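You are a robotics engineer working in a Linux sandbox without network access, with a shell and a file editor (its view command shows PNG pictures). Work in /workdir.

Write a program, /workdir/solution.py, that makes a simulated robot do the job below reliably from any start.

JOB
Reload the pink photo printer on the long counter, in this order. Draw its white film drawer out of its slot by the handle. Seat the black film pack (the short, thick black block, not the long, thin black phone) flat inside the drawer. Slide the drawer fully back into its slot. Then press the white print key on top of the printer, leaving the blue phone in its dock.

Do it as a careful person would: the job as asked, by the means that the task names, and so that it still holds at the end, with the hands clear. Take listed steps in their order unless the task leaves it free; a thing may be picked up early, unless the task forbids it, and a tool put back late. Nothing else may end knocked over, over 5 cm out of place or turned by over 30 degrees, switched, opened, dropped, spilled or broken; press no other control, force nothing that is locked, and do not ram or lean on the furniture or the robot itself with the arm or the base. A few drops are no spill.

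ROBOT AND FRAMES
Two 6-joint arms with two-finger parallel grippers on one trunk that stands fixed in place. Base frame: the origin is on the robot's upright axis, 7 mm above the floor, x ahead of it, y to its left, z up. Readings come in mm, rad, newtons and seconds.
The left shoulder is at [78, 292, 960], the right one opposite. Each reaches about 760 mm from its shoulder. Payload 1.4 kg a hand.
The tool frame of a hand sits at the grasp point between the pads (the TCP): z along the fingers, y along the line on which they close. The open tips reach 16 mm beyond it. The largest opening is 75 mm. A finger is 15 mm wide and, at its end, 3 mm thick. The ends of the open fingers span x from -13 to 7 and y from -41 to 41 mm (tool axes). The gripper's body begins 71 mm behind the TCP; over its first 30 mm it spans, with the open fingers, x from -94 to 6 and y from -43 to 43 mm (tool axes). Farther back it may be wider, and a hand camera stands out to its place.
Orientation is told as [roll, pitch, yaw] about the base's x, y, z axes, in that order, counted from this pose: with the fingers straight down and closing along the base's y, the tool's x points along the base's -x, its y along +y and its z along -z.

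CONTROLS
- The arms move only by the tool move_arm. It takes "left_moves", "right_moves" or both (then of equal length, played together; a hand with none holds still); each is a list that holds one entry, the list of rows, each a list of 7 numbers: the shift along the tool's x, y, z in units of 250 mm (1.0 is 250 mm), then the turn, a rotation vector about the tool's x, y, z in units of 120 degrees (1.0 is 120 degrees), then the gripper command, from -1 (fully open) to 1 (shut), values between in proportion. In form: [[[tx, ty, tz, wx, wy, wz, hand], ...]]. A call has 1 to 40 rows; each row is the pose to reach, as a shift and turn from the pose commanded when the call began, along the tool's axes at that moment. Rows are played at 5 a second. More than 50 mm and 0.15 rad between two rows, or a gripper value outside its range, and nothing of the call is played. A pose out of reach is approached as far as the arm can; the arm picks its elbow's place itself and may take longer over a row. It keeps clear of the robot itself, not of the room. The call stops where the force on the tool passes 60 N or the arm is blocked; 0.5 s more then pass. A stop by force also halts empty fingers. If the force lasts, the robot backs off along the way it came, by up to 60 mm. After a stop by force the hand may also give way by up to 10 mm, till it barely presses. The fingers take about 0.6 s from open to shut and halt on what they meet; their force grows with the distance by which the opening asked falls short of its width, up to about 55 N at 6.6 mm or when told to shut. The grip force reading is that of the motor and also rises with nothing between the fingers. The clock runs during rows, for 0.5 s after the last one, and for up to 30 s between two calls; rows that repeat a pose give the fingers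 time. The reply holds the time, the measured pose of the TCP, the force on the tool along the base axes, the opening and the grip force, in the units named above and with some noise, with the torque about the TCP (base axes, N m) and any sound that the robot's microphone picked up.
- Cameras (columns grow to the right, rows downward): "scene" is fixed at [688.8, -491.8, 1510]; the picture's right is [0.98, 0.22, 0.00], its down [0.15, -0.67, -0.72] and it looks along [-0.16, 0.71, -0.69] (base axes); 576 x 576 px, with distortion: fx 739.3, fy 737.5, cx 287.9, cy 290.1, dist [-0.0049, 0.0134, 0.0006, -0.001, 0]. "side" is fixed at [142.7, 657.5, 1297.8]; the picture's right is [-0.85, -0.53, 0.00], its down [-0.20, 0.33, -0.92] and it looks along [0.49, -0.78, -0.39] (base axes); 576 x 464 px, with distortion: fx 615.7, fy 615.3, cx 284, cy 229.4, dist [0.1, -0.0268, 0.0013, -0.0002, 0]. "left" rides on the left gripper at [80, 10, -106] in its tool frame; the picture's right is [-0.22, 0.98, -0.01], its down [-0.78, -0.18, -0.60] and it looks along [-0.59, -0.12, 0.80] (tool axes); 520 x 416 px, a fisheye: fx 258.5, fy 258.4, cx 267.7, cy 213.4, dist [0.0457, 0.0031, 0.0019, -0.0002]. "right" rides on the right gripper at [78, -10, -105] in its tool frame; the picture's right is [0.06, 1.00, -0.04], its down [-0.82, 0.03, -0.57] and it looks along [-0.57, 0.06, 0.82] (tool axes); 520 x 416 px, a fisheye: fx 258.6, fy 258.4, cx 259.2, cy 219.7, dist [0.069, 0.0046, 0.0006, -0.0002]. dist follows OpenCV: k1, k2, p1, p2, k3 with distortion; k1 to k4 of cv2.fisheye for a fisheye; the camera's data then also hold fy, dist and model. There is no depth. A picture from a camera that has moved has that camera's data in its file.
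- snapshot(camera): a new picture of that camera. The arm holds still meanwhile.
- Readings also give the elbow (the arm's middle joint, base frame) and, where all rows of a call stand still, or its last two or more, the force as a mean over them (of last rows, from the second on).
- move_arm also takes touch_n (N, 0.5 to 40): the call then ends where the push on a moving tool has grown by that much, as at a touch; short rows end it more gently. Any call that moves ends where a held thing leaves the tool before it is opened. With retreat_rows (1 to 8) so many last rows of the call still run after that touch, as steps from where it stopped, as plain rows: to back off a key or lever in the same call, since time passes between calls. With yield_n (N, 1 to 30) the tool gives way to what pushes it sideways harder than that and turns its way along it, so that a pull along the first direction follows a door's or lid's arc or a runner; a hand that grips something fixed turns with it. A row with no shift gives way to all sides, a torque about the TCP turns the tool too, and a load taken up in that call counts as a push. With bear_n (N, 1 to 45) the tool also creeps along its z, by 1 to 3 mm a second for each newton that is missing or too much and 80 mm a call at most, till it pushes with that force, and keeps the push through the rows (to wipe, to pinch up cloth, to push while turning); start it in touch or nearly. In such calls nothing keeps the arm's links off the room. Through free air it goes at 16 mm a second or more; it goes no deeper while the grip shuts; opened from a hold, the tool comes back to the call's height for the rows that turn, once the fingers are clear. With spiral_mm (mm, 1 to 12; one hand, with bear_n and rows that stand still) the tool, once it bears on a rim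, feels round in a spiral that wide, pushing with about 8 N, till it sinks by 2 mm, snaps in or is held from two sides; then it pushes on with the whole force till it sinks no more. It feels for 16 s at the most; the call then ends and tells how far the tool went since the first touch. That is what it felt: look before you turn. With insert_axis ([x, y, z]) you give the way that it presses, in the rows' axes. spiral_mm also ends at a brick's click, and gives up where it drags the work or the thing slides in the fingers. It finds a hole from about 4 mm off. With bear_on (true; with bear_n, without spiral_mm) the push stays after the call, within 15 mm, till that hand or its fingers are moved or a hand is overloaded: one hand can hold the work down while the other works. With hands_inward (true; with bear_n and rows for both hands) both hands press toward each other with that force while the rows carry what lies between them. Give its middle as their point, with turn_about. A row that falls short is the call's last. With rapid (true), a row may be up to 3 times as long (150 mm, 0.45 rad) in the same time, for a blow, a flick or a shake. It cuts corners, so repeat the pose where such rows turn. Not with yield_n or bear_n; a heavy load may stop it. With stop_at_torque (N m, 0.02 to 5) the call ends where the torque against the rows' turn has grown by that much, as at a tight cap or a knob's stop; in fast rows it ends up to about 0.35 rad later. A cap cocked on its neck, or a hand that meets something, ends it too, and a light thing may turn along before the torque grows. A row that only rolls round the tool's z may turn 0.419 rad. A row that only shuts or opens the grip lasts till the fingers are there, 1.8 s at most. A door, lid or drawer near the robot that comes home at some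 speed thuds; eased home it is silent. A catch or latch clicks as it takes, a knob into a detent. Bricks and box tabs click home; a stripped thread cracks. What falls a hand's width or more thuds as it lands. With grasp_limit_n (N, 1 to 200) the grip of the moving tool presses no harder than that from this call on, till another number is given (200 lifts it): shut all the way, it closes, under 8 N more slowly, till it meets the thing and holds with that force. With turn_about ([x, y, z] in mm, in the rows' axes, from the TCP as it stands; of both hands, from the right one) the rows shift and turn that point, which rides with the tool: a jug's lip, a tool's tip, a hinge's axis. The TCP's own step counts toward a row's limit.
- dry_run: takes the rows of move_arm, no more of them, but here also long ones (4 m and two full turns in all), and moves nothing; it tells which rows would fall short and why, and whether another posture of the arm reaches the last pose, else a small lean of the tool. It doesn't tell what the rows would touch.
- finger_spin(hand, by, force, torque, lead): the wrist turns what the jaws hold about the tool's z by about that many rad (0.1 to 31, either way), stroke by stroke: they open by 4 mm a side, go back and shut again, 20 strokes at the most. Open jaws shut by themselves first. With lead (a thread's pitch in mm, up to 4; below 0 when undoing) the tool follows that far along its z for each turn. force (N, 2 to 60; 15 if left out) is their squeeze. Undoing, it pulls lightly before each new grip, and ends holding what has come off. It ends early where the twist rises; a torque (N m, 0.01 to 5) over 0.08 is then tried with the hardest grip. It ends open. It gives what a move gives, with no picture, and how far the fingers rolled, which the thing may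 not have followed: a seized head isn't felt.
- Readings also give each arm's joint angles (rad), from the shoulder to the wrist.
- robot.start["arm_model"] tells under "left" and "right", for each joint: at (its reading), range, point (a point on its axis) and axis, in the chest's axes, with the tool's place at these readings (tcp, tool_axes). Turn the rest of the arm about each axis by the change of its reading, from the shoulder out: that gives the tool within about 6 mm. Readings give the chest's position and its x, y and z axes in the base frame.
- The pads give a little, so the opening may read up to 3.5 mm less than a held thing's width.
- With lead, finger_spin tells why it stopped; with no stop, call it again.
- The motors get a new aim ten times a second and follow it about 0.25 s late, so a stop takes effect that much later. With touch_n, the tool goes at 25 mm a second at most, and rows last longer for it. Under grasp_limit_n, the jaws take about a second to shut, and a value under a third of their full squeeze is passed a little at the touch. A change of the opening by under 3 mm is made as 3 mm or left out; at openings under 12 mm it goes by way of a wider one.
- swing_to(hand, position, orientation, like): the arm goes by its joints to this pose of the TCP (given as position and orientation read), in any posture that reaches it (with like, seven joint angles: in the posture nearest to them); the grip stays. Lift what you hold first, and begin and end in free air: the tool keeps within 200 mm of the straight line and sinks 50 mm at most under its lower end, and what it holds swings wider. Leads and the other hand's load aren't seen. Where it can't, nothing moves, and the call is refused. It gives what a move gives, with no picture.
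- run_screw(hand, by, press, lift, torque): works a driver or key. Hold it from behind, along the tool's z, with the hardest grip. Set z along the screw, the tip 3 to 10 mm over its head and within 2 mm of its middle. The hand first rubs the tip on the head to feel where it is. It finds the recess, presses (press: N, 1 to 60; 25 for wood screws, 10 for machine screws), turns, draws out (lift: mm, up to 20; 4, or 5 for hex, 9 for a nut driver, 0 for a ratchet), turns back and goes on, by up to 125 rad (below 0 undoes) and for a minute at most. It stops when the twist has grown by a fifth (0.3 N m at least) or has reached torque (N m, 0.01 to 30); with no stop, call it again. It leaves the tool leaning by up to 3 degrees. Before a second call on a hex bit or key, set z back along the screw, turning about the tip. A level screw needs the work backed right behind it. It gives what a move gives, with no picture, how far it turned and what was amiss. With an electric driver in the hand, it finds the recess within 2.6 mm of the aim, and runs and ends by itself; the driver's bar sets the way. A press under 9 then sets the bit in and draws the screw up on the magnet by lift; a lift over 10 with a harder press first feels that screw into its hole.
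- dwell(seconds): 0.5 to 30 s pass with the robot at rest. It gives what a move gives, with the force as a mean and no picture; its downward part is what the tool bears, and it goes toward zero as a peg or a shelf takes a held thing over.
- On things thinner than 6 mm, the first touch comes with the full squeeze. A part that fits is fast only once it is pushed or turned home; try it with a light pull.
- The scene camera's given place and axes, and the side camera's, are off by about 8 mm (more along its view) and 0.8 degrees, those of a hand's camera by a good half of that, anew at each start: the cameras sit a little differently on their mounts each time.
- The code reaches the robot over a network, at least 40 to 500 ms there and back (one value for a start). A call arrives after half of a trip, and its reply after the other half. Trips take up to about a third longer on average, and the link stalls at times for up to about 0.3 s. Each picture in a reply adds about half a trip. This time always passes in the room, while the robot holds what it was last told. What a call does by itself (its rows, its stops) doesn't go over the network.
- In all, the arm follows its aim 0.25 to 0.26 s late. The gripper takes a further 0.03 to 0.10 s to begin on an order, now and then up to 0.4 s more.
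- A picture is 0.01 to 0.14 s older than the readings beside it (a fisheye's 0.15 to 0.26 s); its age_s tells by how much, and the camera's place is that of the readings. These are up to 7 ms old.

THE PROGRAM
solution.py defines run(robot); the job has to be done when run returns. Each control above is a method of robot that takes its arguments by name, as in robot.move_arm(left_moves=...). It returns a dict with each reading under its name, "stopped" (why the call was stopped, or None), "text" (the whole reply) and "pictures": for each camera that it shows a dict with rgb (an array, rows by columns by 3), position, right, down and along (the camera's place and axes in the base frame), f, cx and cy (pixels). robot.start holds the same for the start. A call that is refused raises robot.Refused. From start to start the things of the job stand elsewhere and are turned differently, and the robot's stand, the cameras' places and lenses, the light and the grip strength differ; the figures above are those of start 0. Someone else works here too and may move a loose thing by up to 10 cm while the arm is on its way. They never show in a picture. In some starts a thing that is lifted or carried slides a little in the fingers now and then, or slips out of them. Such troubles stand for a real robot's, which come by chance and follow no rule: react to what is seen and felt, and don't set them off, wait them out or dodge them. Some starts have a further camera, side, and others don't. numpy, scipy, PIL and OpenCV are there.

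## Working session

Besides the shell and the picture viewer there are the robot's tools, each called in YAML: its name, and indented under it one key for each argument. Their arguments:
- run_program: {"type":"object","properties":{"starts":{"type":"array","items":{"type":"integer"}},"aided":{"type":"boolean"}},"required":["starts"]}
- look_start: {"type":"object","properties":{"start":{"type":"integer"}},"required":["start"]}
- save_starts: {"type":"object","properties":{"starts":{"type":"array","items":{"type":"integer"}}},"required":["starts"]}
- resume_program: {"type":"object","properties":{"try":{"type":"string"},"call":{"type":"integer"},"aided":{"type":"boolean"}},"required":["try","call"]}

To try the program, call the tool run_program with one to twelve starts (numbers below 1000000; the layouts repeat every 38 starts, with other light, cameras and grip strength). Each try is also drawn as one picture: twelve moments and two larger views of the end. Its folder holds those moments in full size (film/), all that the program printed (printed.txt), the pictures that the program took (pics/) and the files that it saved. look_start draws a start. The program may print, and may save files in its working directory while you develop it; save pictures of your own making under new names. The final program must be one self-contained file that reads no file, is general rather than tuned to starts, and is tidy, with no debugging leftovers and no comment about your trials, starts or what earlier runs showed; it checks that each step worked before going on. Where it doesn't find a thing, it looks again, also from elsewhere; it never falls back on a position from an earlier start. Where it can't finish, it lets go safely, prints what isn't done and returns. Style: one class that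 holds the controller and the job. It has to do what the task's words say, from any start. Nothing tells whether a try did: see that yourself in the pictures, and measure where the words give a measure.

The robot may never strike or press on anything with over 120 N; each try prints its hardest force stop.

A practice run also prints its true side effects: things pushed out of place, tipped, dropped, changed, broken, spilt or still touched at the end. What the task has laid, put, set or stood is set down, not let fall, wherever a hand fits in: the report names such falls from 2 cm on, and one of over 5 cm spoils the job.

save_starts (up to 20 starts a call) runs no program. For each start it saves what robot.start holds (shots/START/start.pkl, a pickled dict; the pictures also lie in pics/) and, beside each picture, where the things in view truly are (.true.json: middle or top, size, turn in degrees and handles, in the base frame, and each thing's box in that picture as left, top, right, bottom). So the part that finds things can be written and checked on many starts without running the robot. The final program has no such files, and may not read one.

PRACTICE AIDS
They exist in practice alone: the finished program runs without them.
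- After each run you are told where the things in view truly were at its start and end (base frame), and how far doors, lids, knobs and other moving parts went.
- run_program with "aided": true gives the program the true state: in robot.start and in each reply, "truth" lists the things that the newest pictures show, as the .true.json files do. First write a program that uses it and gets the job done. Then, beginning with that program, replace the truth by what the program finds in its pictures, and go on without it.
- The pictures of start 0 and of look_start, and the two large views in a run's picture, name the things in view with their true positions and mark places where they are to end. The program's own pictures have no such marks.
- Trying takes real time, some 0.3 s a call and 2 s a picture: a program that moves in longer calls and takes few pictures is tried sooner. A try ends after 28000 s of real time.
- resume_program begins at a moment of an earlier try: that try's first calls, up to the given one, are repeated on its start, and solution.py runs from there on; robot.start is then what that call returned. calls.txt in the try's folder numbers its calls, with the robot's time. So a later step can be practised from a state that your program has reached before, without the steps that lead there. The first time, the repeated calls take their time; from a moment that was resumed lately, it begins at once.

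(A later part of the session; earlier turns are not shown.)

```bash
cd /workdir && cat src/50_move.py
```

```text
    # ---------------------------------------------------------------- the arms

    def reading(self, hand):
        axes = Rotation.from_euler("xyz", self.last[hand + "_orientation"]).as_matrix()
        return pose(self.last[hand + "_position"], axes) @ lean(0, 0)

    def joints(self, hand):
        return np.array(self.last[hand + "_joint angles"], float)[JOINTS]

    def width(self, hand):
        return self.last[hand + "_gripper_width"]

    def arm_model(self, hand):
        chest = pose(self.last["chest position"], rot(rotvec(np.transpose(self.last["chest axes"]))))
        model = {key: np.array(value, float) for key, value in self.last["arm_model"][hand].items()}
        low, high = (model["range"][JOINTS] + [0.05, -0.05]).T
        low[ELBOW] = LEAST_BEND
        return {"at": model["at"][JOINTS], "low": low, "high": high,
                "point": apply(chest, model["point"][JOINTS]),
                "axis": unit(model["axis"][JOINTS] @ chest[:3, :3].T),
                "tool": chest @ pose(model["tcp"], rot(rotvec(model["tool_axes"].T)))}

    def forward(self, hand, angles):
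        """The tool's poses as they would be read, and the Jacobians, for rows of joint angles."""
        arm, axes, points = self.arms[hand], [], []
        T = np.tile(np.eye(4), (len(angles), 1, 1))
        step = T.copy()
        for angle, axis, point in zip((angles - arm["at"]).T, arm["axis"], arm["point"]):
            axes.append(T[:, :3, :3] @ axis)
            points.append(apply(T, point)[:, 0])
            step[:, :3, :3] = rot(np.outer(angle, axis))
            step[:, :3, 3] = point - step[:, :3, :3] @ point
            T = T @ step
        T, axes, points = T @ arm["tool"], np.stack(axes, 1), np.stack(points, 1)
        return T, np.swapaxes(np.concatenate([np.cross(axes, T[:, None, :3, 3] - points), axes], 2), 1, 2)

    def corrected(self, hand, poses, sign=1):
        """True poses for read ones; with sign -1, the readings at which true poses are reached."""
        error, poses = self.local[hand + " arm"], np.array(poses)
        poses[..., :3, 3] += sign * error[:3, 3]
        poses[..., :3, :3] = (error[:3, :3] if sign > 0 else error[:3, :3].T) @ poses[..., :3, :3]
        return poses

    def solve(self, hand, goals):
        """Joint angles for true poses of the hand, and by how many mm each falls short."""
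        arm, goals = self.arms[hand], self.corrected(hand, goals, -1)
        angles = np.tile([0, 0.9, 1.2, 0.6, 1.57, 0], (len(goals), 1))
        lever = np.repeat([1, 150], 3)
        for _ in range(30):
            T, J = self.forward(hand, angles)
            error = np.c_[goals[:, :3, 3] - T[:, :3, 3],
                          rotvec(goals[:, :3, :3] @ np.swapaxes(T[:, :3, :3], 1, 2))] * lever
            miss = norm(error, axis=1)
            if miss.max() < 0.01:
                break
            Jt = np.swapaxes(J, 1, 2) * lever
            damped = Jt @ np.swapaxes(Jt, 1, 2) + np.eye(6) * (1 + 100 * miss)[:, None, None]
            step = np.linalg.solve(damped, Jt @ error[..., None])[..., 0]
            angles = np.clip(angles + np.clip(step, -0.5, 0.5), arm["low"], arm["high"])
        return angles, miss

    def strain(self, hand, goals):
        """The cost of poses: under 1 at ease, a few near full stretch, over 10 out of reach."""
        arm, (angles, miss) = self.arms[hand], self.solve(hand, goals)
        spare = np.minimum(angles - arm["low"], arm["high"] - angles)
        return 5 * miss + 4 * np.sum(np.maximum(1 - spare / 0.45, 0) ** 2, 1)

    def hand_points(self, hand, opening):
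        """Points all over a hand, its camera and what it holds, in tool axes."""
        points = [fill(solid[2], 4) for solid in self.hand_solids(hand, opening)]
        points.append(apply(self.local[hand + " camera"], fill(HAND_CAMERA, 4)))
        if self.parent["pack"] == hand:
            points.append(apply(self.local["pack"], fill(PACK, 5)))
        return np.concatenate(points)

    def clearance(self, poses, points, frames=SURROUNDINGS):
        """For each pose, how near the points that ride with it come to the frames' solids."""
        points = apply(np.array(poses), points)
        nearest = np.full(points.shape[:-1], 1e3)
        boxes = [(frame, corners) for frame, _, corners in SOLIDS
                 if frame in frames and self.parent[frame] not in HANDS]
        boxes += [(hand, corners) for hand in HANDS if hand in frames for corners in HULL]
        if "counter" in frames:
            nearest = points[..., 2] - self.world("counter")[2, 3]
            boxes += [("printer", corners) for corners in KEEP_OUT]
        inside = {frame: apply(inv(self.world(frame)), points) for frame in {b[0] for b in boxes}}
        for frame, corners in boxes:
            beyond = np.maximum(corners.min(0) - inside[frame], inside[frame] - corners.max(0))
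            nearest = np.minimum(nearest, norm(np.maximum(beyond, 0), axis=-1) + np.minimum(beyond.max(-1), 0))
        return nearest.min(-1)

    def play(self, hand, aims, **options):
        """Send the joints through the aims; returns whether the arm went all the way."""
        before, rows, went = self.reading(hand), [self.commanded[hand]], True
        for T in self.forward(hand, np.array([*aims, aims[-1]]))[0]:
            distance, angle = gap(rows[-1], T)
            rows += list(blend(rows[-1], T, np.linspace(0, 1, int(max(distance / 48, angle / 8)) + 2)[1:]))
        for first in range(1, len(rows), 40):
            steps = inv(rows[first - 1]) @ np.array(rows[first:first + 40])
            moves = np.c_[steps[:, :3, 3] / 250, rotvec(steps[:, :3, :3]) / np.radians(120),
                          np.full(len(steps), 1 - 2 * self.opening[hand] / OPEN)]
            self.last.update(self.robot.move_arm(**{hand + "_moves": [moves.tolist()]}, **options))
            self.heard += "".join(line for line in self.last["text"].splitlines() if "heard" in line)
            went = not self.last["stopped"] and "as far as the arm can" not in self.last["text"]
            if not went:
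                break
        self.commanded[hand], self.aim[hand] = rows[-1], aims[-1]
        if not went:
            for arm in HANDS if self.last["stopped"] else [hand]:
                self.take_stock(arm)
        distance, angle = gap(before, self.reading(hand))
        way = np.sqrt(distance + 2 * angle)
        self.doubt(hand + " arm", 0.8 + 0.25 * way, 0.15 + 0.035 * way)
        return went

    def take_stock(self, hand):
        """After a call that ended early, make the pose at which the arm stands the commanded one."""
        self.commanded[hand], self.aim[hand] = self.reading(hand), self.joints(hand)
        self.load[hand] = np.zeros(6)
        with contextlib.suppress(self.robot.Refused):
            self.last.update(self.robot.swing_to(
                hand=hand, position=list(self.last[hand + "_position"]),
                orientation=list(self.last[hand + "_orientation"]), like=list(self.last[hand + "_joint angles"])))

    def lead(self, hand):
        """How far each joint's aim is ahead of it against its friction."""
        return np.clip(self.aim[hand] - self.load[hand] - self.joints(hand), -1.3 * FRICTION, 1.3 * FRICTION)

    def follow(self, hand, path, push=(0, 0, 0), **options):
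        """Go through rows of joint angles, aiming ahead by the friction, the load and the push."""
        force = np.add(push, (0, 0, PACK_WEIGHT * (self.parent["pack"] == hand)))
        loads = force @ self.forward(hand, path)[1][:, :3] / STIFFNESS
        loads /= max(abs(loads).max() / MOST_DEFLECTION, 1)
        lead = self.lead(hand)
        # The push changes little by little, for a sudden change makes the fingertips jab.
        former = self.aim[hand] - self.joints(hand) - lead - loads[0]
        fading = int(np.max(abs(former) / (3 * FRICTION))) + 1
        rows = np.minimum(range(max(len(path), fading)), len(path) - 1)
        aims = []
        for row, step in zip(rows, np.diff([self.joints(hand), *path[rows]], axis=0)):
            lead = lead + (np.sign(step) * FRICTION - lead) * np.minimum(abs(step) / 0.006, 1)
            aims.append(path[row] + lead + loads[row] + former * max(1 - (len(aims) + 1) / fading, 0))
        self.load[hand] = loads[-1]
        return self.play(hand, aims, **options)

    def glide(self, hand, goal, pace=8, push=(0, 0, 0)):
        """Move the hand along a straight line."""
        start = self.world(hand)
        return self.follow(hand, self.solve(hand, blend(start, goal, ease(start, goal, pace)))[0], push)

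    def trim(self, hand, goal, within=2.5, tries=2):
        """Take out the rest of the position's error with as few joints as will do."""
        for _ in range(tries):
            error = (goal - self.world(hand))[:3, 3]
            if norm(error / within) < 1:
                return
            error *= min(1, 12 / norm(error))
            J, options = self.forward(hand, self.joints(hand)[None])[1][0], []
            for used in itertools.product((0, 1), repeat=5):
                A = J * [*used, 0]
                stiff = 80 ** 2 * A[3:].T @ A[3:] + 25 ** 2 * np.eye(6)
                step = np.linalg.solve(A[:3].T @ A[:3] + stiff, A[:3].T @ error)
                slack = np.sign(step) * np.maximum(0.8 * FRICTION - np.sign(step) * self.lead(hand), 0)
                cost = (norm(error - A[:3] @ step) ** 2 + step @ stiff @ step
                        + norm(0.12 * slack * norm(J[:3], axis=0)) ** 2)
                options.append((cost, step + slack))
            self.play(hand, [self.aim[hand] + cheapest(options)[1]] * 2)

    def travel(self, hand, goal):
        """Move the hand through free air, as low as keeps it clear of everything."""
        start, options = self.world(hand), []
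        points = self.hand_points(hand, max(self.opening[hand], self.width(hand)))
        margin, frames = 16 if self.parent["pack"] == hand else 25, (*SURROUNDINGS, OTHER[hand])
        for rise in (None, 0, 12, 30, 60, 100):
            stops = [start, goal]
            if rise is not None:
                height = min(max(start[2, 3], goal[2, 3]), self.world("counter")[2, 3] + 90) + rise
                stops[1:1] = [shift(z=height - T[2, 3]) @ T for T in stops if T[2, 3] < height - 5]
            angles = [self.joints(hand), *self.solve(hand, stops[1:])[0]]
            path = np.concatenate([a + np.outer(ease(A, B, 24), b - a)
                                   for a, b, A, B in zip(angles, angles[1:], stops, stops[1:])])
            poses = self.corrected(hand, self.forward(hand, path)[0])
            wanted = np.min([self.clearance(T, points, frames) + 0.25 * norm(poses[:, :3, 3] - T[:3, 3], axis=1)
                             for T in (start, poses[-1])], 0)
            options.append((np.min(self.clearance(poses, points, frames) - np.minimum(wanted, margin)), path))
            if options[-1][0] > -3:
                break
        self.note("travel", hand, goal[:3, 3], [round(o[0]) for o in options])  #DEV
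        return self.follow(hand, max(options, key=lambda option: option[0])[1])

    def steer(self, hand, thing, goal):
        """Bring the hand to goal() by its camera; returns False if the thing isn't where it was."""
        for _ in range(3):
            distance, angle = gap(self.world(hand), goal())
            if distance > 9 or angle > 2.5:
                self.glide(hand, goal(), 10)
            self.trim(hand, goal(), 0.7 * NEAR_ENOUGH, 3)
            if not self.sights(hand, thing):
                return False
            miss = norm((goal() - self.world(hand))[:3, 3] / NEAR_ENOUGH)
            if miss < 1:
                break
        self.note("steer", [miss * 2.5, 0], (goal() - self.world(hand))[:3, 3])  #DEV
        return miss < 4

    def grip(self, hand, opening, push=(0, 0, 0), **options):
        """Set the fingers while the arm stands still."""
        self.opening[hand] = opening
        self.follow(hand, np.tile(self.joints(hand), (2 if opening else 6, 1)), push, **options)

    def park(self, hand):
        if gap(self.world(hand), PARK[hand])[0] > 40:
            self.travel(hand, PARK[hand])
```

```bash
cd /workdir && cat src/10_model.py dev/devtail.py dev/resume.py dev/build.py; grep -n "key\|touch" runs/042_start88/notes.txt | tail -20; tail -25 runs/042_start88/calls.txt | cut -c1-200
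```

```text
# Rough colours; only the contrast between neighbours is used.
COLOURS = {"wood": (160, 122, 92), "room": (165, 155, 145), "pink": (215, 180, 165),
           "white": (232, 228, 220), "grey": (185, 178, 170), "blue": (50, 72, 150),
           "screen": (68, 67, 64), "black": (42, 40, 38), "finger": (72, 70, 67),
           "hull": (72, 70, 67)}
# Rows turn relative RGB steps into brightness and two weighted hues.
OPPONENT = np.array([[0.33, 0.34, 0.33], [1.0, 0.0, -1.0], [0.7, -1.4, 0.7]], np.float32)

# The printer's frame lies on the counter under the middle of the slot, x pointing inward.
# The drawer's frame is the same when shut; the pack's lies in its middle, x along its length.
PACK = box((-46, 46), (-32, 32), (-9, 9))
SOLIDS = [
    ("printer", "pink", box((0, 199), (-69.3, 69.3), (41, 61.7))),
    ("printer", "pink", box((0, 199), (51.7, 69.3), (0, 41))),
    ("printer", "pink", box((0, 199), (-69.3, -51.7), (0, 41))),
    ("printer", "pink", box((0, 199), (-51.7, 51.7), (0, 9))),
    ("printer", "black", box((1.5, 190), (-51.7, 51.7), (35.4, 41))),
    ("printer", "white", box((32.7, 188), (-17.5, 62.6), (61.7, 66.5))),
    ("printer", "blue", box((35.7, 184.3), (-11, 57), (61.7, 71))),
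    ("printer", "screen", box((40.2, 179.5), (-10, 54.6), (71, 71.2))),
    ("printer", "white", box((23, 37), (-57.2, -35.7), (61.7, 66.5))),
    ("printer", "grey", box((95, 164), (-145, -69.3), (0, 30))),
    ("drawer", "white", box((-1, 4), (-48, 48), (9.3, 35.4))),
    ("drawer", "white", box((4, 115), (45, 48), (9.3, 35.4))),
    ("drawer", "white", box((4, 115), (-48, -45), (9.3, 35.4))),
    ("drawer", "white", box((112, 115), (-45, 45), (9.3, 35.4))),
    ("drawer", "white", box((4, 112), (-45, 45), (9.3, 13))),
    ("drawer", "white", box((-23.8, -18.6), (-27.3, 27.3), (21.3, 26.5))),
    ("drawer", "white", box((-20, -1), (26.6, 31.8), (21.3, 26.5))),
    ("drawer", "white", box((-20, -1), (-31.8, -26.6), (21.3, 26.5))),
    ("pack", "black", PACK),
]
# To the hand that holds it, the pack shows one black end; its top mirrors the light wall.
HELD_PACK = [("pack", "black", box((-46, -45), (-32, 32), (-9, 9))),
             ("pack", "grey", box((-45, 46), (-32, 32), (-9, 9)))]
# Cross-sections of a finger in tool axes: z, its span in x, its span in y from the pad's face.
FINGER = [(18, (2, 4), (0, 3.5)), (10, (-11.3, 6), (0, 4)), (-9, (-24.3, 7), (0, 6.2)),
          (-42, (-45.6, 7), (0, 19.5))]
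# The rest of the hand only hides things: its edges are not fitted.
FINGER_ROOT = [(-42, (-52, 8), (0, 27)), (-58, (-90, 8), (0, 27)), (-74, (-94, 8), (0, 27))]
HULL = [box((-94, 8), (-50, 50), (-101, -66)), box((-110, -12), (-33, 33), (-240, -101))]
EDGES = np.array([(i, i | bit) for bit in (1, 2, 4) for i in range(8) if not i & bit])
FACES = np.array([[i for i in range(8) if i & bit == side] for bit in (1, 2, 4)
                  for side in (0, bit)])

# What is searched for: its frames, the height at which its top view is matched, its headings.
THINGS = {"printer": (("printer", "drawer"), 66, range(-30, 31, 10)),
          "pack": (("pack",), 11, range(-90, 90, 15))}
SEARCH_AREA = ((340, 1100), (-560, 560))
CELL = 4
COUNTER_GUESS = 800
COUNTER_REACH = 360

OPEN, AJAR, TIP = 75, 24, 15
# The openings that are read with the pack, and nothing but the pack, between the fingers.
PACK_GRIP = (57, 66)
DRAWER_TRAVEL, SLIDE_LIMIT = 110, 5.5
HANDLE, KEY = shift(-20.5, 0, 24), (30.5, -46.3, 66)
HALF_WIDTH, TOP, SEAT_HEIGHT, RIM_HEIGHT = 69.3, 61.7, 22, 35.4
# In the printer's frame: bare counter for laying the pack down, and the places of other gear.
SPARE_PLACES = [shift(-175, y, 9) @ turn(z=heading) for heading in (0, -25, 25) for y in (-130, 130, -170, 170)]
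LEAST_ROOM = 8
KEEP_OUT = [box((-60, 400), (-900, -330), (0, 100)), box((-40, 400), (380, 900), (0, 100))]
SURROUNDINGS = ("counter", "printer", "drawer", "pack")
HAND_CAMERA = box((-15, 15), (-15, 15), (-26, 1))
# In the drawer's frame: the pack lying flat, and leaning on the walls from inside and outside.
SEATED = shift(58, 0, SEAT_HEIGHT)
LEANING = [shift(35, 0, 35) @ turn(y=17), shift(66, 0, 34) @ turn(y=-15), shift(-42, 0, 27) @ turn(y=-24)]
LEANING += [shift(x, y * side, z) @ turn(x=roll * side) for side in (1, -1)
            for x, y, z, roll in ((56, 18, 33, 22), (48, 77, 26, -33), (15, 77, 26, -33))]

SIDE = {"left": 1, "right": -1}
PARK = {hand: shift(340, 410 * side, 1010) @ lean(20 * side, 5) for hand, side in SIDE.items()}
VIEWS = {hand: [shift(x, y * side, z) @ lean(heading * side, 35)
                for x, y, z, heading in ((490, 170, 1010, -12), (540, 30, 1000, -20), (450, 230, 1020, 5))]
         for hand, side in SIDE.items()}
JOINTS = [0, 1, 3, 4, 5, 6]
ELBOW, LEAST_BEND = 2, 0.36
# How far each joint trails its aim by friction (rad), and its stiffness (N mm / rad).
FRICTION = np.array([0.004, 0.014, 0.010, 0.009, 0.005, 0.007])
STIFFNESS = np.array([80, 80, 80, 10, 10, 10]) * 1000.0
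PACK_WEIGHT = 0.6
NEAR_ENOUGH = np.array([2.5, 2.5, 6])
# An arm counts as blocked if a joint is held farther than this from its aim (rad).
MOST_DEFLECTION = 0.33


class Reloader:
    """The controller and the job."""

    def __init__(self, robot):
        self.robot, self.last = robot, dict(robot.start)
        self.random = np.random.default_rng(0)
        self.arms = {hand: self.arm_model(hand) for hand in HANDS}
        self.commanded = {hand: self.reading(hand) for hand in HANDS}
        self.aim = {hand: self.joints(hand) for hand in HANDS}
        self.load = {hand: np.zeros(6) for hand in HANDS}
        self.opening = dict.fromkeys(HANDS, OPEN)
        self.heard, self.caught = "", None
        self.drawer_force, self.needs_steadying = 1.5, False
        self.start_frames()


import pickle, re, time, sys, traceback
np.set_printoptions(precision=1, suppress=True, linewidth=220)
def _fmt(a):
    if isinstance(a,(float,np.floating)): return '%.2f'%a if abs(a)<1 else '%.1f'%a
    if isinstance(a,(list,tuple,np.ndarray)): return '['+' '.join(_fmt(x) for x in a)+']'
    return str(a)
class Spy:
    def __init__(s,robot,owner): s.r=robot;s.o=owner;s.start=robot.start;s.Refused=robot.Refused;s.n=0
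    def __getattr__(s,name):
        def f(**k):
            r=getattr(s.r,name)(**k);s.n+=1
            ex=[l for l in r['text'].split('\n') if l and not re.match(r'(time_s|left_|right_|chest|taken|left joints|right joints|stops so far|stopped in)',l)]
            if ex or r.get('stopped'): s.o.note('!!',name,r.get('stopped'),ex)
            for t in r.get('truth',[]) or []:
                if 'top' not in t: s.o.T[t['name']]=t
            for p in r['pictures'].values(): p['n']=s.n
            return r
        return f
class Dev(Reloader):
    def __init__(s,robot):
        s.lines=[];s.fits=[];s.pics={};s.T={};s.cost=0;s.insearch=False
        super().__init__(Spy(robot,s))
    def note(s,*a): s.lines.append('%d %.0fs '%(s.robot.n,s.last['time_s'])+' '.join(_fmt(x) for x in a))
    def state(s):
        P=s.world('printer');K=inv(s.world('drawer' if s.parent['pack']=='drawer' else 'printer'))@s.world('pack')
        return 'P',np.r_[P[:3,3],np.degrees(rotvec(P[:3,:3])[2])],'out',s.drawn_out(),'K',s.parent['pack'],K[:3,3],Rotation.from_matrix(K[:3,:3]).as_euler('xyz',degrees=True).round(1)
    def search(s,*a):
        s.insearch=True;r=super().search(*a);s.insearch=False;s.keep(a[0],a[1],THINGS[a[2]][0],s.belief(),float(r));s.note('  found',r,*s.state());return r
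    def keep(s,camera,picture,frames,b,m):
        key=(picture.get('n',0),camera)
        if key not in s.pics: s.pics[key]={k:(cv2.imencode('.png',v)[1] if k=='rgb' else v) for k,v in picture.items() if isinstance(k,str)}
        s.fits.append(dict(key=key,frames=frames,prior=b,post=s.belief(),merit=m,last={k:v for k,v in s.last.items() if k not in('pictures','truth')},T=dict(s.T)))
    def fit(s,camera,picture,frames,least=.5):
        b=s.belief();m=super().fit(camera,picture,frames,least)
        if not s.insearch:
            s.keep(camera,picture,frames,b,m)
            if s.dev:
                st=s.state()
                s.note('  fit',camera,frames[0],'OK' if m else 'NO',s.dev[0]['merit'],len(s.dev[0]['w']),*(st[4:] if frames[0]=='pack' else st[:4] if frames[0]=='printer' else ()),*(('arm',s.local[camera+' arm'][:3,3]) if camera in HANDS and frames[0]=='printer' else ()))
        return m
    def glide(s,h,G,*a,**k):
        r=super().glide(h,G,*a,**k);s.note('    glide',h,G[:3,3],'err',s.world(h)[:3,3]-G[:3,3],gap(s.world(h),G)[1],'q',s.joints(h)[2],'w',s.width(h));return r
    def trim(s,h,G,*a,**k):
        n=s.robot.n;r=super().trim(h,G,*a,**k)
        if s.robot.n>n: s.note('    trim',s.robot.n-n,'err',s.world(h)[:3,3]-G[:3,3],gap(s.world(h),G)[1])
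        return r
    def grip(s,h,*a,**k):
        p=s.world(h)[:3,3];super().grip(h,*a,**k);s.note('    grip',h,a[0],'w',s.width(h),'moved',s.world(h)[:3,3]-p)
def run(robot):
    d=Dev(robot);t=time.process_time()
    try: d.run()
    except Exception: print(traceback.format_exc()[-900:])
    print('calls',d.robot.n,'pics',len(d.pics),'cpu %.0f'%(time.process_time()-t),' '.join(_fmt(x) for x in d.state()))
    open('notes.txt','w').write('\n'.join(d.lines)+'\n')
    pickle.dump(dict(start=robot.start,fits=d.fits,pics=d.pics),open('log.pkl','wb'))
"""python3 resume.py RUN CALL test.py : builds solution.py = dev source + test(d), with the belief of that moment."""
import sys,pickle,base64,zlib
from build import source
run,call,test=sys.argv[1],int(sys.argv[2]),sys.argv[3]
L=pickle.load(open(f'/workdir/runs/{run}/log.pkl','rb'))
st=dict(L['start']);st['pictures']={c:{k:v for k,v in p.items() if k!='rgb'} for c,p in st['pictures'].items()}
f=[f for f in L['fits'] if f['key'][0]<=call][-1]
blob=base64.b64encode(zlib.compress(pickle.dumps((st,f['post'],f['last'])))).decode()
open('/workdir/solution.py','w').write(source()+'''
import base64,zlib
def tprinter(T):
    d=T['film drawer'];R=rot([0,0,np.arctan2(-d['axis'][1],-d['axis'][0])])
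    return pose((np.array(d['centre'])+R@[-54.5+d['now'],0,-17]+np.array(d['handles'][0])+R@[20+d['now'],0,-24])/2,R),d['now']
def tp(d):
    P,o=tprinter(d.T);return _fmt([*P[:3,3],np.degrees(rotvec(P[:3,:3])[2])])+' out %%.1f axz %%.3f'%%(o,d.T['film drawer']['axis'][2])
def run(robot):
    st,b,last=pickle.loads(zlib.decompress(base64.b64decode("%s")))
    now=dict(robot.start);now.pop('pictures',None)
    class R:
        start={**st,**{k:v for k,v in last.items()},**now};Refused=robot.Refused
        def __getattr__(s,n): return getattr(robot,n)
    d=Dev(R());d.believe(b)
    for h in HANDS:
        w=d.width(h);d.opening[h]=0 if w<10 or d.parent['pack']==h else min(w,75);d.take_stock(h)
    try: test(d)
    except Exception: print(traceback.format_exc()[-900:])
    open('notes.txt','w').write('\\n'.join(d.lines)+'\\n')
    pickle.dump(dict(start=R.start,fits=d.fits,pics=d.pics),open('log.pkl','wb'))
'''%blob+open(test).read())
import sys,glob
def source(dev=True):
    s=''.join(open(f).read() for f in sorted(glob.glob('/workdir/src/*.py')))
    if dev: return s+open('/workdir/dev/devtail.py').read()
    return ''.join(l for l in s.splitlines(True) if not l.rstrip().endswith('#DEV')).replace(', raw=False','')
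if __name__=='__main__':
    open('/workdir/solution.py','w').write(source('final' not in sys.argv))
239:167 232s touch 0.26 right 62.0
243:170 244s touch 0.29 right 62.0
251:176 251s key 1 [-0.47 0.00 1.0] 
253:177 252s key 2.5 [0.54 0.73 -0.29] 
255:178 253s key 4.5 [0.21 0.67 -1.2] 
257:179 255s key 7 [0.57 -1.0 -3.2] 
259:180 256s key 10 [-1.9 -0.64 -6.6] 
262:181 258s key 14 [-2.8 -1.1 -10.0] heard: click
264:182 260s key 18 [-3.0 -1.3 -10.4] heard: click
161 221.6 s snapshot
162 223.9 s move_arm
163 226.9 s move_arm
164 228.8 s move_arm
165 230.2 s move_arm
166 232.1 s move_arm
167 232.2 s snapshot
168 240.6 s move_arm
169 243.5 s move_arm
170 243.7 s snapshot
171 245.2 s move_arm
172 245.4 s snapshot
173 247.3 s move_arm
174 247.4 s snapshot
175 249.5 s move_arm
176 250.8 s move_arm
177 252.0 s move_arm
178 253.3 s move_arm
179 254.7 s move_arm
180 256.2 s move_arm
181 257.9 s move_arm
182 259.5 s move_arm
183 262.8 s move_arm
184 264.7 s move_arm
185 272.2 s move_arm
```

```bash
cd /workdir && cat src/40_see.py
```

```text
    # ---------------------------------------------------------------- what is where

    def world(self, name):
        """A frame's pose in the base frame. An arm's frame corrects the reading of its hand."""
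        if name is None:
            return np.eye(4)
        above = self.world(self.parent[name])
        if name in HANDS:
            return above @ pose(axes=self.reading(name)[:3, :3])
        if name.endswith(" arm"):
            above = pose(self.reading(name.split()[0])[:3, 3])
        return above @ self.local[name]

    def chain(self, name):
        return [] if name is None else [name] + self.chain(self.parent[name])

    def span(self, name):
        first = 6 * list(self.local).index(name)
        return slice(first, first + 6)

    def doubt(self, name, mm, degrees=0):
        """Widen the uncertainty of a frame, along and about its own axes."""
        sigma = np.r_[np.broadcast_to(mm, 3), np.radians(np.broadcast_to(degrees, 3))]
        self.cov[self.span(name), self.span(name)] += np.diag(sigma ** 2)

    def put(self, name, parent, T, mm, degrees):
        """Hang a frame on a parent anew, at the pose T in the base frame."""
        self.parent[name], self.local[name] = parent, inv(self.world(parent)) @ T
        self.cov = np.pad(self.cov, (0, 6 * len(self.local) - len(self.cov)))
        self.cov[self.span(name)] = self.cov[:, self.span(name)] = 0
        self.doubt(name, mm, degrees)

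    def belief(self):
        return dict(self.parent), dict(self.local), self.cov.copy()

    def believe(self, belief, change=None):
        self.parent, self.local, self.cov = dict(belief[0]), dict(belief[1]), belief[2].copy()
        if change is not None:
            change = change.reshape(-1, 6)
            for name, move, axes in zip(list(self.local), change[:, :3], rot(change[:, 3:])):
                self.local[name] = self.local[name] @ pose(move, axes)

    def start_frames(self):
        self.parent, self.local, self.cov = {}, {}, np.zeros((0, 0))
        self.put("counter", None, shift(z=COUNTER_GUESS), (0, 0, 15), 0)
        for name, parent in (("printer", "counter"), ("drawer", "printer"), ("pack", "counter")):
            self.put(name, parent, shift(z=5000), 0, 0)
        for hand in HANDS:
            self.put(hand + " arm", None, np.eye(4), 7, 3)
            self.put(hand, hand + " arm", np.eye(4), 0, 0)
        for camera, picture in self.robot.start["pictures"].items():
            axes = np.array([picture[key] for key in ("right", "down", "along")]).T
            place = pose(picture["position"], rot(rotvec(axes)))
            if camera in HANDS:
                self.put(camera + " camera", camera, place, (2.5, 2.5, 5), 0.35)
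            else:
                self.put(camera + " camera", None, place, (5, 5, 9), 0.6)

    @staticmethod
    def hand_solids(hand, opening):
        solids = [(hand, "hull", corners) for corners in HULL]
        for colour, sections in (("finger", FINGER), ("hull", FINGER_ROOT)):
            for side, pair in itertools.product((-1, 1), zip(sections[1:], sections)):
                corners = [(xs[i], side * (opening / 2 + ys[j]), z)
                           for i in (0, 1) for j in (0, 1) for z, xs, ys in pair]
                solids.append((hand, colour, np.array(corners, float)))
        return solids

    def solids(self):
        """The modelled solids: frame, colour and corners in that frame."""
        things = SOLIDS[:-1] + HELD_PACK if self.parent["pack"] in HANDS else SOLIDS
        return things + [solid for hand in HANDS for solid in self.hand_solids(hand, self.width(hand))]

    def drawn_out(self):
        return np.clip(-self.local["drawer"][0, 3], 0, DRAWER_TRAVEL)

    def expect_drawer(self, drawn_out, mm):
        self.put("drawer", "printer", self.world("printer") @ shift(-drawn_out), (mm, 0, 0), 0)

    # ---------------------------------------------------------------- seeing

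    def outline(self, camera, picture, frames):
        """Points along those edges of the frames' solids that should show in the picture."""
        solids = self.solids()
        to_camera = inv(self.world(camera + " camera"))
        places = {name: to_camera @ self.world(name) for name in {s[0] for s in solids}}
        owner = np.array([s[0] for s in solids] + ["counter", "room"])
        colour = np.array([s[1] for s in solids] + ["wood", "room"])
        own = np.array([s[2] for s in solids])
        corners = np.array([apply(places[s[0]], s[2]) for s in solids])
        quads = corners[:, FACES]
        normal = unit(np.cross(quads[:, :, 3] - quads[:, :, 0], quads[:, :, 2] - quads[:, :, 1]))
        normal *= np.sign(np.sum(normal * (quads.mean(2) - corners.mean(1)[:, None]), -1))[..., None]
        offset = np.sum(normal * quads.mean(2), -1)
        counter = to_camera @ self.world("counter")
        printer = to_camera @ self.world("printer")

        def cast(rays):
            """The solid that each ray meets first, and at which multiple of its length."""
            slope = normal.astype(np.float32) @ rays.T.astype(np.float32) + 1e-9
            t = offset.astype(np.float32)[..., None] / slope
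            enter = np.where(slope < 0, t, -1e9).max(1)
            enter[(enter > np.where(slope > 0, t, 1e9).min(1)) | (enter < 0)] = 1e9
            ground = counter[:3, 2] @ counter[:3, 3] / np.minimum(rays @ counter[:3, 2], -1e-3)
            depth = (rays * ground[:, None] - printer[:3, 3]) @ printer[:3, 0]
            behind = len(solids) + (abs(depth) > COUNTER_REACH)
            return np.where(enter.min(0) < 1e9, enter.argmin(0), behind), enter.min(0)

        chosen = np.flatnonzero(np.isin(owner, frames))
        ends = unit(corners[chosen][:, EDGES])
        counts = (norm(ends[:, :, 0] - ends[:, :, 1], axis=-1) * picture["f"] / 4).astype(int).ravel()
        line = np.repeat(np.arange(counts.size), counts)
        part = ((np.arange(line.size) - (np.cumsum(counts) - counts)[line] + 0.5) / counts[line])[:, None]
        solid, (a, b) = chosen[line // 12], EDGES[line % 12].T
        along = corners[solid, b] - corners[solid, a]
        points = corners[solid, a] + part * along
        aside = unit(np.cross(along, points)) * norm(points, axis=1)[:, None] * 1.2 / picture["f"]
        pixels = project(picture, points)
        plus, minus = cast(points + aside)[0], cast(points - aside)[0]
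        tone = np.log(np.array([COLOURS[name] for name in colour]) + 15.0) @ OPPONENT.T
        mine = np.isin(owner, frames) | (np.arange(len(owner)) >= len(solids))
        keep = (self.in_view(picture, points) & (colour[plus] != colour[minus])
                & ((1 - cast(points)[1]) * norm(points, axis=1) < 0.6)
                & ((plus == solid) | (minus == solid))
                & (colour[plus] != "hull") & (colour[minus] != "hull")
                & (norm(tone[plus] - tone[minus], axis=1) > np.where(mine[plus] & mine[minus], 0.2, 0.5)))
        # The pack's edges are faint in the drawer's shade, and below a side that mirrors the counter.
        facing = abs(np.sum(unit(np.cross(along, places["pack"][:3, 2])) * unit(points), 1))
        mirrored = (abs(facing - 0.2) < 0.1) & (own[solid, b, 2] < 0)
        faint = (owner[solid] == "pack") & (mirrored | (owner[plus] == "drawer") | (owner[minus] == "drawer"))
        edges = {"frame": owner[solid], "point": own[solid, a] + part * (own[solid, b] - own[solid, a]),
                 "normal": unit(project(picture, points + aside) - pixels),
                 "contrast": (tone[plus] - tone[minus]) * np.where(faint, 0.15, 1)[:, None], "line": line}
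        edges.update(solid=solid, a=a, b=b, part=part, plus=colour[plus], minus=colour[minus])  #DEV
        return {key: value[keep] for key, value in edges.items()}

    @staticmethod
    def in_view(picture, points):
        pixels = project(picture, points)
        size = np.array(picture["rgb"].shape[1::-1])
        return np.all((pixels > 4) & (pixels < size - 5), -1) & (unit(points)[..., 2] > 0.55)

    def motion(self, camera, picture, edges):
        """The edge points' pixels, and how these move with each frame's shift and turn."""
        view = self.world(camera + " camera")
        seen = np.zeros((len(edges["point"]), 3))
        moves = np.zeros((len(seen), len(self.cov), 3))
        for frame in set(edges["frame"]):
            rows = edges["frame"] == frame
            points = apply(self.world(frame), edges["point"][rows])
            seen[rows] = apply(inv(view), points)
            for sign, chain in ((1, self.chain(frame)), (-1, self.chain(camera + " camera"))):
                for name in chain:
                    T = self.world(name)
                    swing = np.cross(T[:3, :3].T, points[:, None] - T[:3, 3])
                    both = np.concatenate([T[:3, :3].T + 0 * swing, swing], 1)
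                    moves[rows, self.span(name)] += sign * both @ view[:3, :3]
        pixels = project(picture, seen)
        slope = (project(picture, seen[:, None] + 0.01 * np.eye(3)) - pixels[:, None]) / 0.01
        return pixels, np.swapaxes(moves @ slope, 1, 2)

    @staticmethod
    def agreement(picture, blur, edges, pixels, raw=False):
        """How much of each edge's expected contrast shows at pixels[:, edge]; 1 is all of it."""
        if ("steps", blur) not in picture:
            rgb = picture["rgb"].astype(np.float32)
            level = cv2.GaussianBlur(rgb, (0, 0), 7) + 15
            smooth = cv2.GaussianBlur(rgb, (0, 0), blur) * np.float32(2.5 * np.hypot(blur, 1.1))
            picture["steps", blur] = [np.gradient(smooth, axis=axis) / level @ OPPONENT.T for axis in (1, 0)]
        step = sum(sample(image, pixels) * edges["normal"][:, [i]].astype(np.float32)
                   for i, image in enumerate(picture["steps", blur]))
        if raw: return step  #DEV
        # Shading can weaken or reverse a small step in brightness, but hardly one in hue.
        bright, hue = edges["contrast"][:, 0], edges["contrast"][:, 1:]
        light = step[..., 0] * np.sign(bright)
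        light = np.maximum(light, -light * np.interp(abs(bright), (0.3, 1.0), (0.4, -0.6)))
        tint = np.sum(step[..., 1:] * hue / np.maximum(norm(hue, axis=1), 0.2)[:, None], -1)
        stray = np.sqrt(np.maximum(np.sum(step[..., 1:] ** 2, -1) - tint ** 2, 0))
        return np.maximum(light + 1.5 * tint - 0.7 * stray, 0) / (0.35 + 0.6 * norm(edges["contrast"], axis=1))

    def support(self, picture, blur, edges, pixels):
        return np.minimum(self.agreement(picture, blur, edges, pixels) / 0.5, 1).mean(-1)

    def guesses(self, picture, edges, pixels, moves):
        """A few distinct likely corrections, in units of the uncertainty, by a random search."""
        some = np.linspace(0, len(pixels) - 1, min(len(pixels), 140)).astype(int)
        edges = {key: value[some] for key, value in edges.items()}
        pixels, moves = pixels[some], moves[some].reshape(2 * len(some), -1)
        _, reach, ways = np.linalg.svd(moves / np.sqrt(len(some)), full_matrices=False)
        ways, reach = ways[reach > 0.4], reach[reach > 0.4]
        if not len(reach):
            return [np.zeros(moves.shape[1])]
        count = int(np.clip(60 * np.prod(np.maximum(reach / 2.5, 1)), 300, 6000))
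        tries = self.random.normal(size=(count, len(reach))) * self.random.uniform(0.5, 1.8, (count, 1))
        for blur, scatter in ((3, 3.0), (3, 2.0), (1.6, 1.2), (1.6, 0.8), (1.6, None)):
            moved = pixels + (tries @ (ways @ moves.T)).reshape(len(tries), -1, 2)
            score = self.support(picture, blur, edges, moved) - 0.004 * np.sum(tries ** 2, 1)
            tries = tries[np.argsort(-score)]
            if scatter:
                noise = self.random.normal(size=(12, 40, len(reach))) * np.minimum(scatter / reach, 0.6)
                tries = np.r_[tries[:40], (tries[:40] + noise).reshape(-1, len(reach))]
        best = [tries[0]]
        for other in tries[:120]:
            if len(best) < 3 and all(norm((other - one) * reach) > 4 for one in best):
                best.append(other)
        return [one @ ways for one in best]

    def refine(self, camera, picture, frames, prior, root, z):
        """Gauss-Newton fit of the outline to the nearest edges; returns its merit and belief."""
        for slack in (2.5, 1.5, 1.0):
            self.believe(prior, root @ z)
            edges = self.outline(camera, picture, frames)
            if len(edges["line"]) < 12:
                return 0, prior
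            pixels, moves = self.motion(camera, picture, edges)
            A = np.einsum("ni,nik->nk", edges["normal"], moves) @ root
            s = np.arange(-7, 7.01, 0.5)[:, None]
            r = self.agreement(picture, 0.8, edges, pixels + s[..., None] * edges["normal"])
            bend = np.minimum(r[:-2] + r[2:] - 2 * r[1:-1], -1e-6)
            peak = (r[1:-1] > r[:-2]) & (r[1:-1] >= r[2:])
            where = s[1:-1] + 0.25 * np.clip((r[:-2] - r[2:]) / bend, -1, 1) + A @ z
            strength = peak * np.minimum(r[1:-1] / 0.5, 1) ** 2
            # Points of one edge share their errors, so a long edge counts for little more than a short one.
            trust = 1 / (0.8 ** 2 + 0.45 ** 2 * np.bincount(edges["line"])[edges["line"]])
            for _ in range(6):
                weight = strength * np.exp(-0.5 * ((where - A @ z) / slack) ** 2)
                support = np.sqrt(weight.max(0))
                weight *= trust / (weight.sum(0) + 0.15)
                information = np.eye(len(z)) + A.T @ (weight.sum(0)[:, None] * A)
                z = np.linalg.solve(information, A.T @ (weight * where).sum(0))
        self.believe(prior, root @ z)
        self.cov = root @ np.linalg.solve(information, root.T)
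        parts = [support[edges["frame"] == frame] for frame in frames]
        weakest = min([support.mean()] + [part.mean() for part in parts if len(part) >= 25])
        merit = (support.mean() + weakest) / 2 - 0.004 * z @ z
        self.dev.append(dict(edges=edges, A=A, z=z, w=weight.sum(0), res=(weight * where).sum(0) / (weight.sum(0) + 1e-9) - A @ z, merit=merit, support=support, trust=trust))  #DEV
        return merit, self.belief()

    def fit(self, camera, picture, frames, least=0.5):
        """Correct the belief by the frames' outline; returns the fit's merit, 0 if it is poor."""
        self.dev = []  #DEV
        prior = self.belief()
        edges = self.outline(camera, picture, frames)
        if len(edges["line"]) < 12:
            return 0
        variance, ways = np.linalg.eigh(self.cov)
        root = ways[:, variance > 1e-10] * np.sqrt(variance[variance > 1e-10])
        pixels, moves = self.motion(camera, picture, edges)
        fits = [self.refine(camera, picture, frames, prior, root, z)
                for z in self.guesses(picture, edges, pixels, moves @ root)]
        merit, belief = max(fits, key=lambda fit: fit[0])
        self.believe(belief if merit >= least else prior)
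        self.dev.sort(key=lambda d: -d["merit"])  #DEV
        return merit if merit >= least else 0

    def candidates(self, camera, picture, thing):
        """Likely poses of a thing: its top view is matched with the picture laid on the counter."""
        frames, height, headings = THINGS[thing]
        to_camera = inv(self.world(camera + " camera"))
        tone = np.log(cv2.GaussianBlur(picture["rgb"], (0, 0), 1) + np.float32(15)) @ OPPONENT.T
        hidden = np.zeros(tone.shape[:2], np.uint8)
        for frame, _, corners in self.solids():
            seen = apply(to_camera @ self.world(frame), corners)
            if frame not in frames and self.in_view(picture, seen).any():
                cv2.fillConvexPoly(hidden, cv2.convexHull(project(picture, seen).astype(np.int32)), 1)
        grid = np.stack(np.meshgrid(*[np.arange(*span, CELL) for span in SEARCH_AREA], height), -1)[:, :, 0]
        seen = apply(to_camera @ self.world("counter"), grid)
        pixels = project(picture, seen)
        shown = self.in_view(picture, seen) & (sample(hidden, pixels) == 0)
        if not shown.any():
            return []
        top = sample(tone, pixels)
        top[~shown] = np.median(top[shown], 0)
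        solids = sorted((s for s in SOLIDS if s[0] in frames), key=lambda s: s[2][:, 2].max())
        middle = solids[-1][2].mean(0)
        found = []
        for heading in headings:
            shapes = [apply(turn(z=heading), s[2] - middle)[:, :2] / CELL for s in solids]
            low, high = np.min(shapes, (0, 1)).round() - 4, np.max(shapes, (0, 1)).round() + 4
            view = np.full((*(high - low + 1).astype(int)[::-1], 3), COLOURS["wood"], np.uint8)
            for solid, shape in zip(solids, shapes):
                cv2.fillConvexPoly(view, cv2.convexHull((shape - low).round().astype(np.int32)), COLOURS[solid[1]])
            view = np.log(cv2.GaussianBlur(view, (0, 0), 0.8) + np.float32(15)) @ OPPONENT.T
            likeness = cv2.matchTemplate(top, view, cv2.TM_CCOEFF_NORMED)
            contrast = cv2.matchTemplate(top, view, cv2.TM_CCOEFF) / np.sum((view - view.mean((0, 1))) ** 2)
            score = np.maximum(likeness, 0) * np.clip(contrast / 0.4, 0, 1)
            for row, column in np.argwhere((score > 0.25) & (score == cv2.dilate(score, np.ones((9, 9))))):
                x, y = grid[row, column, :2] - low * CELL
                found.append((score[row, column], shift(x, y) @ turn(z=heading)))
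        best = []
        for _, T in sorted(found, key=lambda item: -item[0]):
            if len(best) < 4 and all(norm(T[:2, 3] - other[:2, 3]) > 40 for other in best):
                best.append(T)
        bottom = min(s[2][:, 2].min() for s in solids)
        return [self.world("counter") @ T @ shift(-middle[0], -middle[1], -bottom) for T in best]

    def lightness(self, camera, picture, frame, points):
        """The logarithm of the brightness at rows of a frame's points."""
        seen = apply(inv(self.world(camera + " camera")) @ self.world(frame), points)
        return np.log(sample(picture["rgb"], project(picture, seen)).mean(-1) + 15)

    def lettering(self, camera, picture, frame, places):
        """How well the label stands out from the pack's top, were the pack at one of the places."""
        strips = apply(np.array(places), box((-2, 2, -24, -16, 16, 24), range(-26, 27, 2), [9]))
        light = self.lightness(camera, picture, frame, strips).reshape(len(places), 6, -1).mean(2)
        return np.max(light[:, :2].mean(1) - light[:, 2:].max(1))

    def misgivings(self, camera, picture):
        """Count the signs against a fitted block being the pack: cut off, patchy, blank, far off."""
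        corners = apply(inv(self.world(camera + " camera")) @ self.world("pack"), PACK)
        plain = box((-38, -30, -22, 22, 30, 38), range(-24, 25, 8), [9])
        spread = np.ptp(np.percentile(self.lightness(camera, picture, "pack", plain[None]), (10, 90)))
        return np.count_nonzero([self.in_view(picture, corners).sum() < 7, spread > 0.55,
                                 self.lettering(camera, picture, "pack", [shift()]) < 0.18,
                                 gap(self.world("pack"), self.world("printer"))[0] > 370])

    def shows_pack_seated(self, camera, picture):
        """Whether the pack is inside the drawer and hides neither its rims nor any of the printer."""
        def shades(frame, points, percents, leeway=(0, 0, 0)):
            rows = points + np.outer((-1, 0, 1), leeway)[:, None]
            return np.percentile(self.lightness(camera, picture, frame, rows).max(0), percents)

        across, along = np.linspace(-42, 42, 29), np.linspace(8, 92, 15)
        black = shades("drawer", box(range(32, 90, 8), range(-14, 15, 7), [SEAT_HEIGHT + 9]), 65)
        rim = min(shades("drawer", box([1.5], across, [RIM_HEIGHT]), 20, (1.5, 0, 0)),
                  shades("drawer", box(along, (-46.5, 46.5), [RIM_HEIGHT]), 12, (0, 1.5, 0))) - black
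        top = shades("printer", box([6], across, [TOP]), 25) - black
        # A raised edge shows as a dark patch on the drawer's back wall or on the printer's face.
        behind = [shades("drawer", box([112], across, [RIM_HEIGHT - 2]), (10, 85), (0, 0, 1.5)),
                  shades("printer", box([0], across, [44]), (3, 85))]
        raised = any(light - dark > 0.4 and dark - black < 0.25 for dark, light in behind)
        places = [SEATED @ shift(x) @ turn(z=twist) for x in range(-10, 11, 2) for twist in range(-16, 17, 4)]
        self.note("SEATED?", rim, top, self.lettering(camera, picture, "drawer", places), np.ptp(behind, axis=1))  #DEV
        present = rim > 0.6 or self.lettering(camera, picture, "drawer", places) > 0.2
        return present and rim > 0.25 and top > 0.15 and not raised

    def search(self, camera, picture, thing, least=0.5):
        """Look for a thing all over the counter; returns whether it was found."""
        prior, fits = self.belief(), []
        starts = [(T @ turn(z=twist), (10, 10, 0), (0, 0, 11))
                  for T in self.candidates(camera, picture, thing)
                  for twist in ((0, 45, 90, 135) if thing == "pack" else (0,))]
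        if thing == "pack" and self.drawn_out() > 80:
            starts.append((self.world("drawer") @ SEATED, (5, 7, 0), (0, 0, 8)))
            starts += [(self.world("drawer") @ T, (10, 10, 3), (5, 5, 10)) for T in LEANING]
        for start in starts:
            self.believe(prior)
            self.put(thing, "counter", *start)
            merit = self.fit(camera, picture, THINGS[thing][0], 0.5 if thing == "pack" else 0.58)
            if thing == "pack":
                merit -= 0.38 * self.misgivings(camera, picture)
            fits.append((merit, self.belief()))
        merit, belief = max(fits, key=lambda fit: fit[0], default=(0, prior))
        self.note("search", camera, thing, sorted(round(f[0], 2) for f in fits)[::-1][:5], [f[0] for f in fits[-10:]])  #DEV
        self.believe(belief if merit > least else prior)
        return merit > least

    def snapshot(self, camera):
        return self.robot.snapshot(camera=camera)["pictures"][camera]

    def sees_printer(self, camera, picture):
        self.doubt("printer", (1, 1, 0), (0, 0, 0.3))
        if self.fit(camera, picture, ("printer", "drawer"), 0.58):
            return True
        prior = self.belief()
        self.doubt("drawer", (45, 0, 0))
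        if self.fit(camera, picture, ("printer", "drawer"), 0.58):
            return True
        self.believe(prior)
        return False

    def sees_pack(self, camera, picture):
        """Whether the pack still lies on the counter about where it was last seen."""
        if self.parent["pack"] != "counter":
            return False
        self.doubt("pack", (6, 6, 0), (0, 0, 4))
        prior = self.belief()
        merit = self.fit(camera, picture, ("pack",), 0.45)
        if merit > 0.62 or merit and not self.misgivings(camera, picture):
            return True
        self.believe(prior)
        return False

    def look(self, camera):
        """Update the belief from a new picture; returns the things that were where expected."""
        picture = self.snapshot(camera)
        return [thing for thing, sees in (("printer", self.sees_printer), ("pack", self.sees_pack))
                if sees(camera, picture)]

    def sights(self, hand, thing):
        """Whether a thing is where expected, and the hand's camera tells where the hand is from it."""
        seen = self.look(hand)
        return thing in seen or bool(seen) and thing in self.look("scene")

    def check_hold(self, hand):
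        """See how the pack sits between the fingers, in case it has slid."""
        picture = self.snapshot(hand)
        self.sees_printer(hand, picture)
        self.doubt("pack", (3, 0.3, 3), (0.5, 4, 0.5))
        self.fit(hand, picture, ("pack",), 0.55)
```

```bash
cd /workdir && for f in runs/0[234]*/notes.txt; do r=$(dirname $f); t=$(grep " touch " $f | tail -1 | awk '{print $4,$5,$6}'); k=$(grep "s key " $f | grep click | head -1 | awk '{print $4}'); echo "$(basename $r) $t click@$k"; done | column -c 200; ls runs/042_start88; cat runs/042_start88/printed.txt | tail -30
```

```text
calls.txt
film
film.png
log.pkl
notes.txt
pics
printed.txt
solution.py
Done: find the printer and the pack
Done: draw out the drawer
Done: seat the film pack
Done: shut the drawer
Done: press the print key
calls 185 pics 85 cpu 19 P [731.3 -24.2 801.2 -7.2] out 0.45 K drawer [56.7 0.00 22.0] [-0.00 -0.00 -0.00]bash: column: command not found
```

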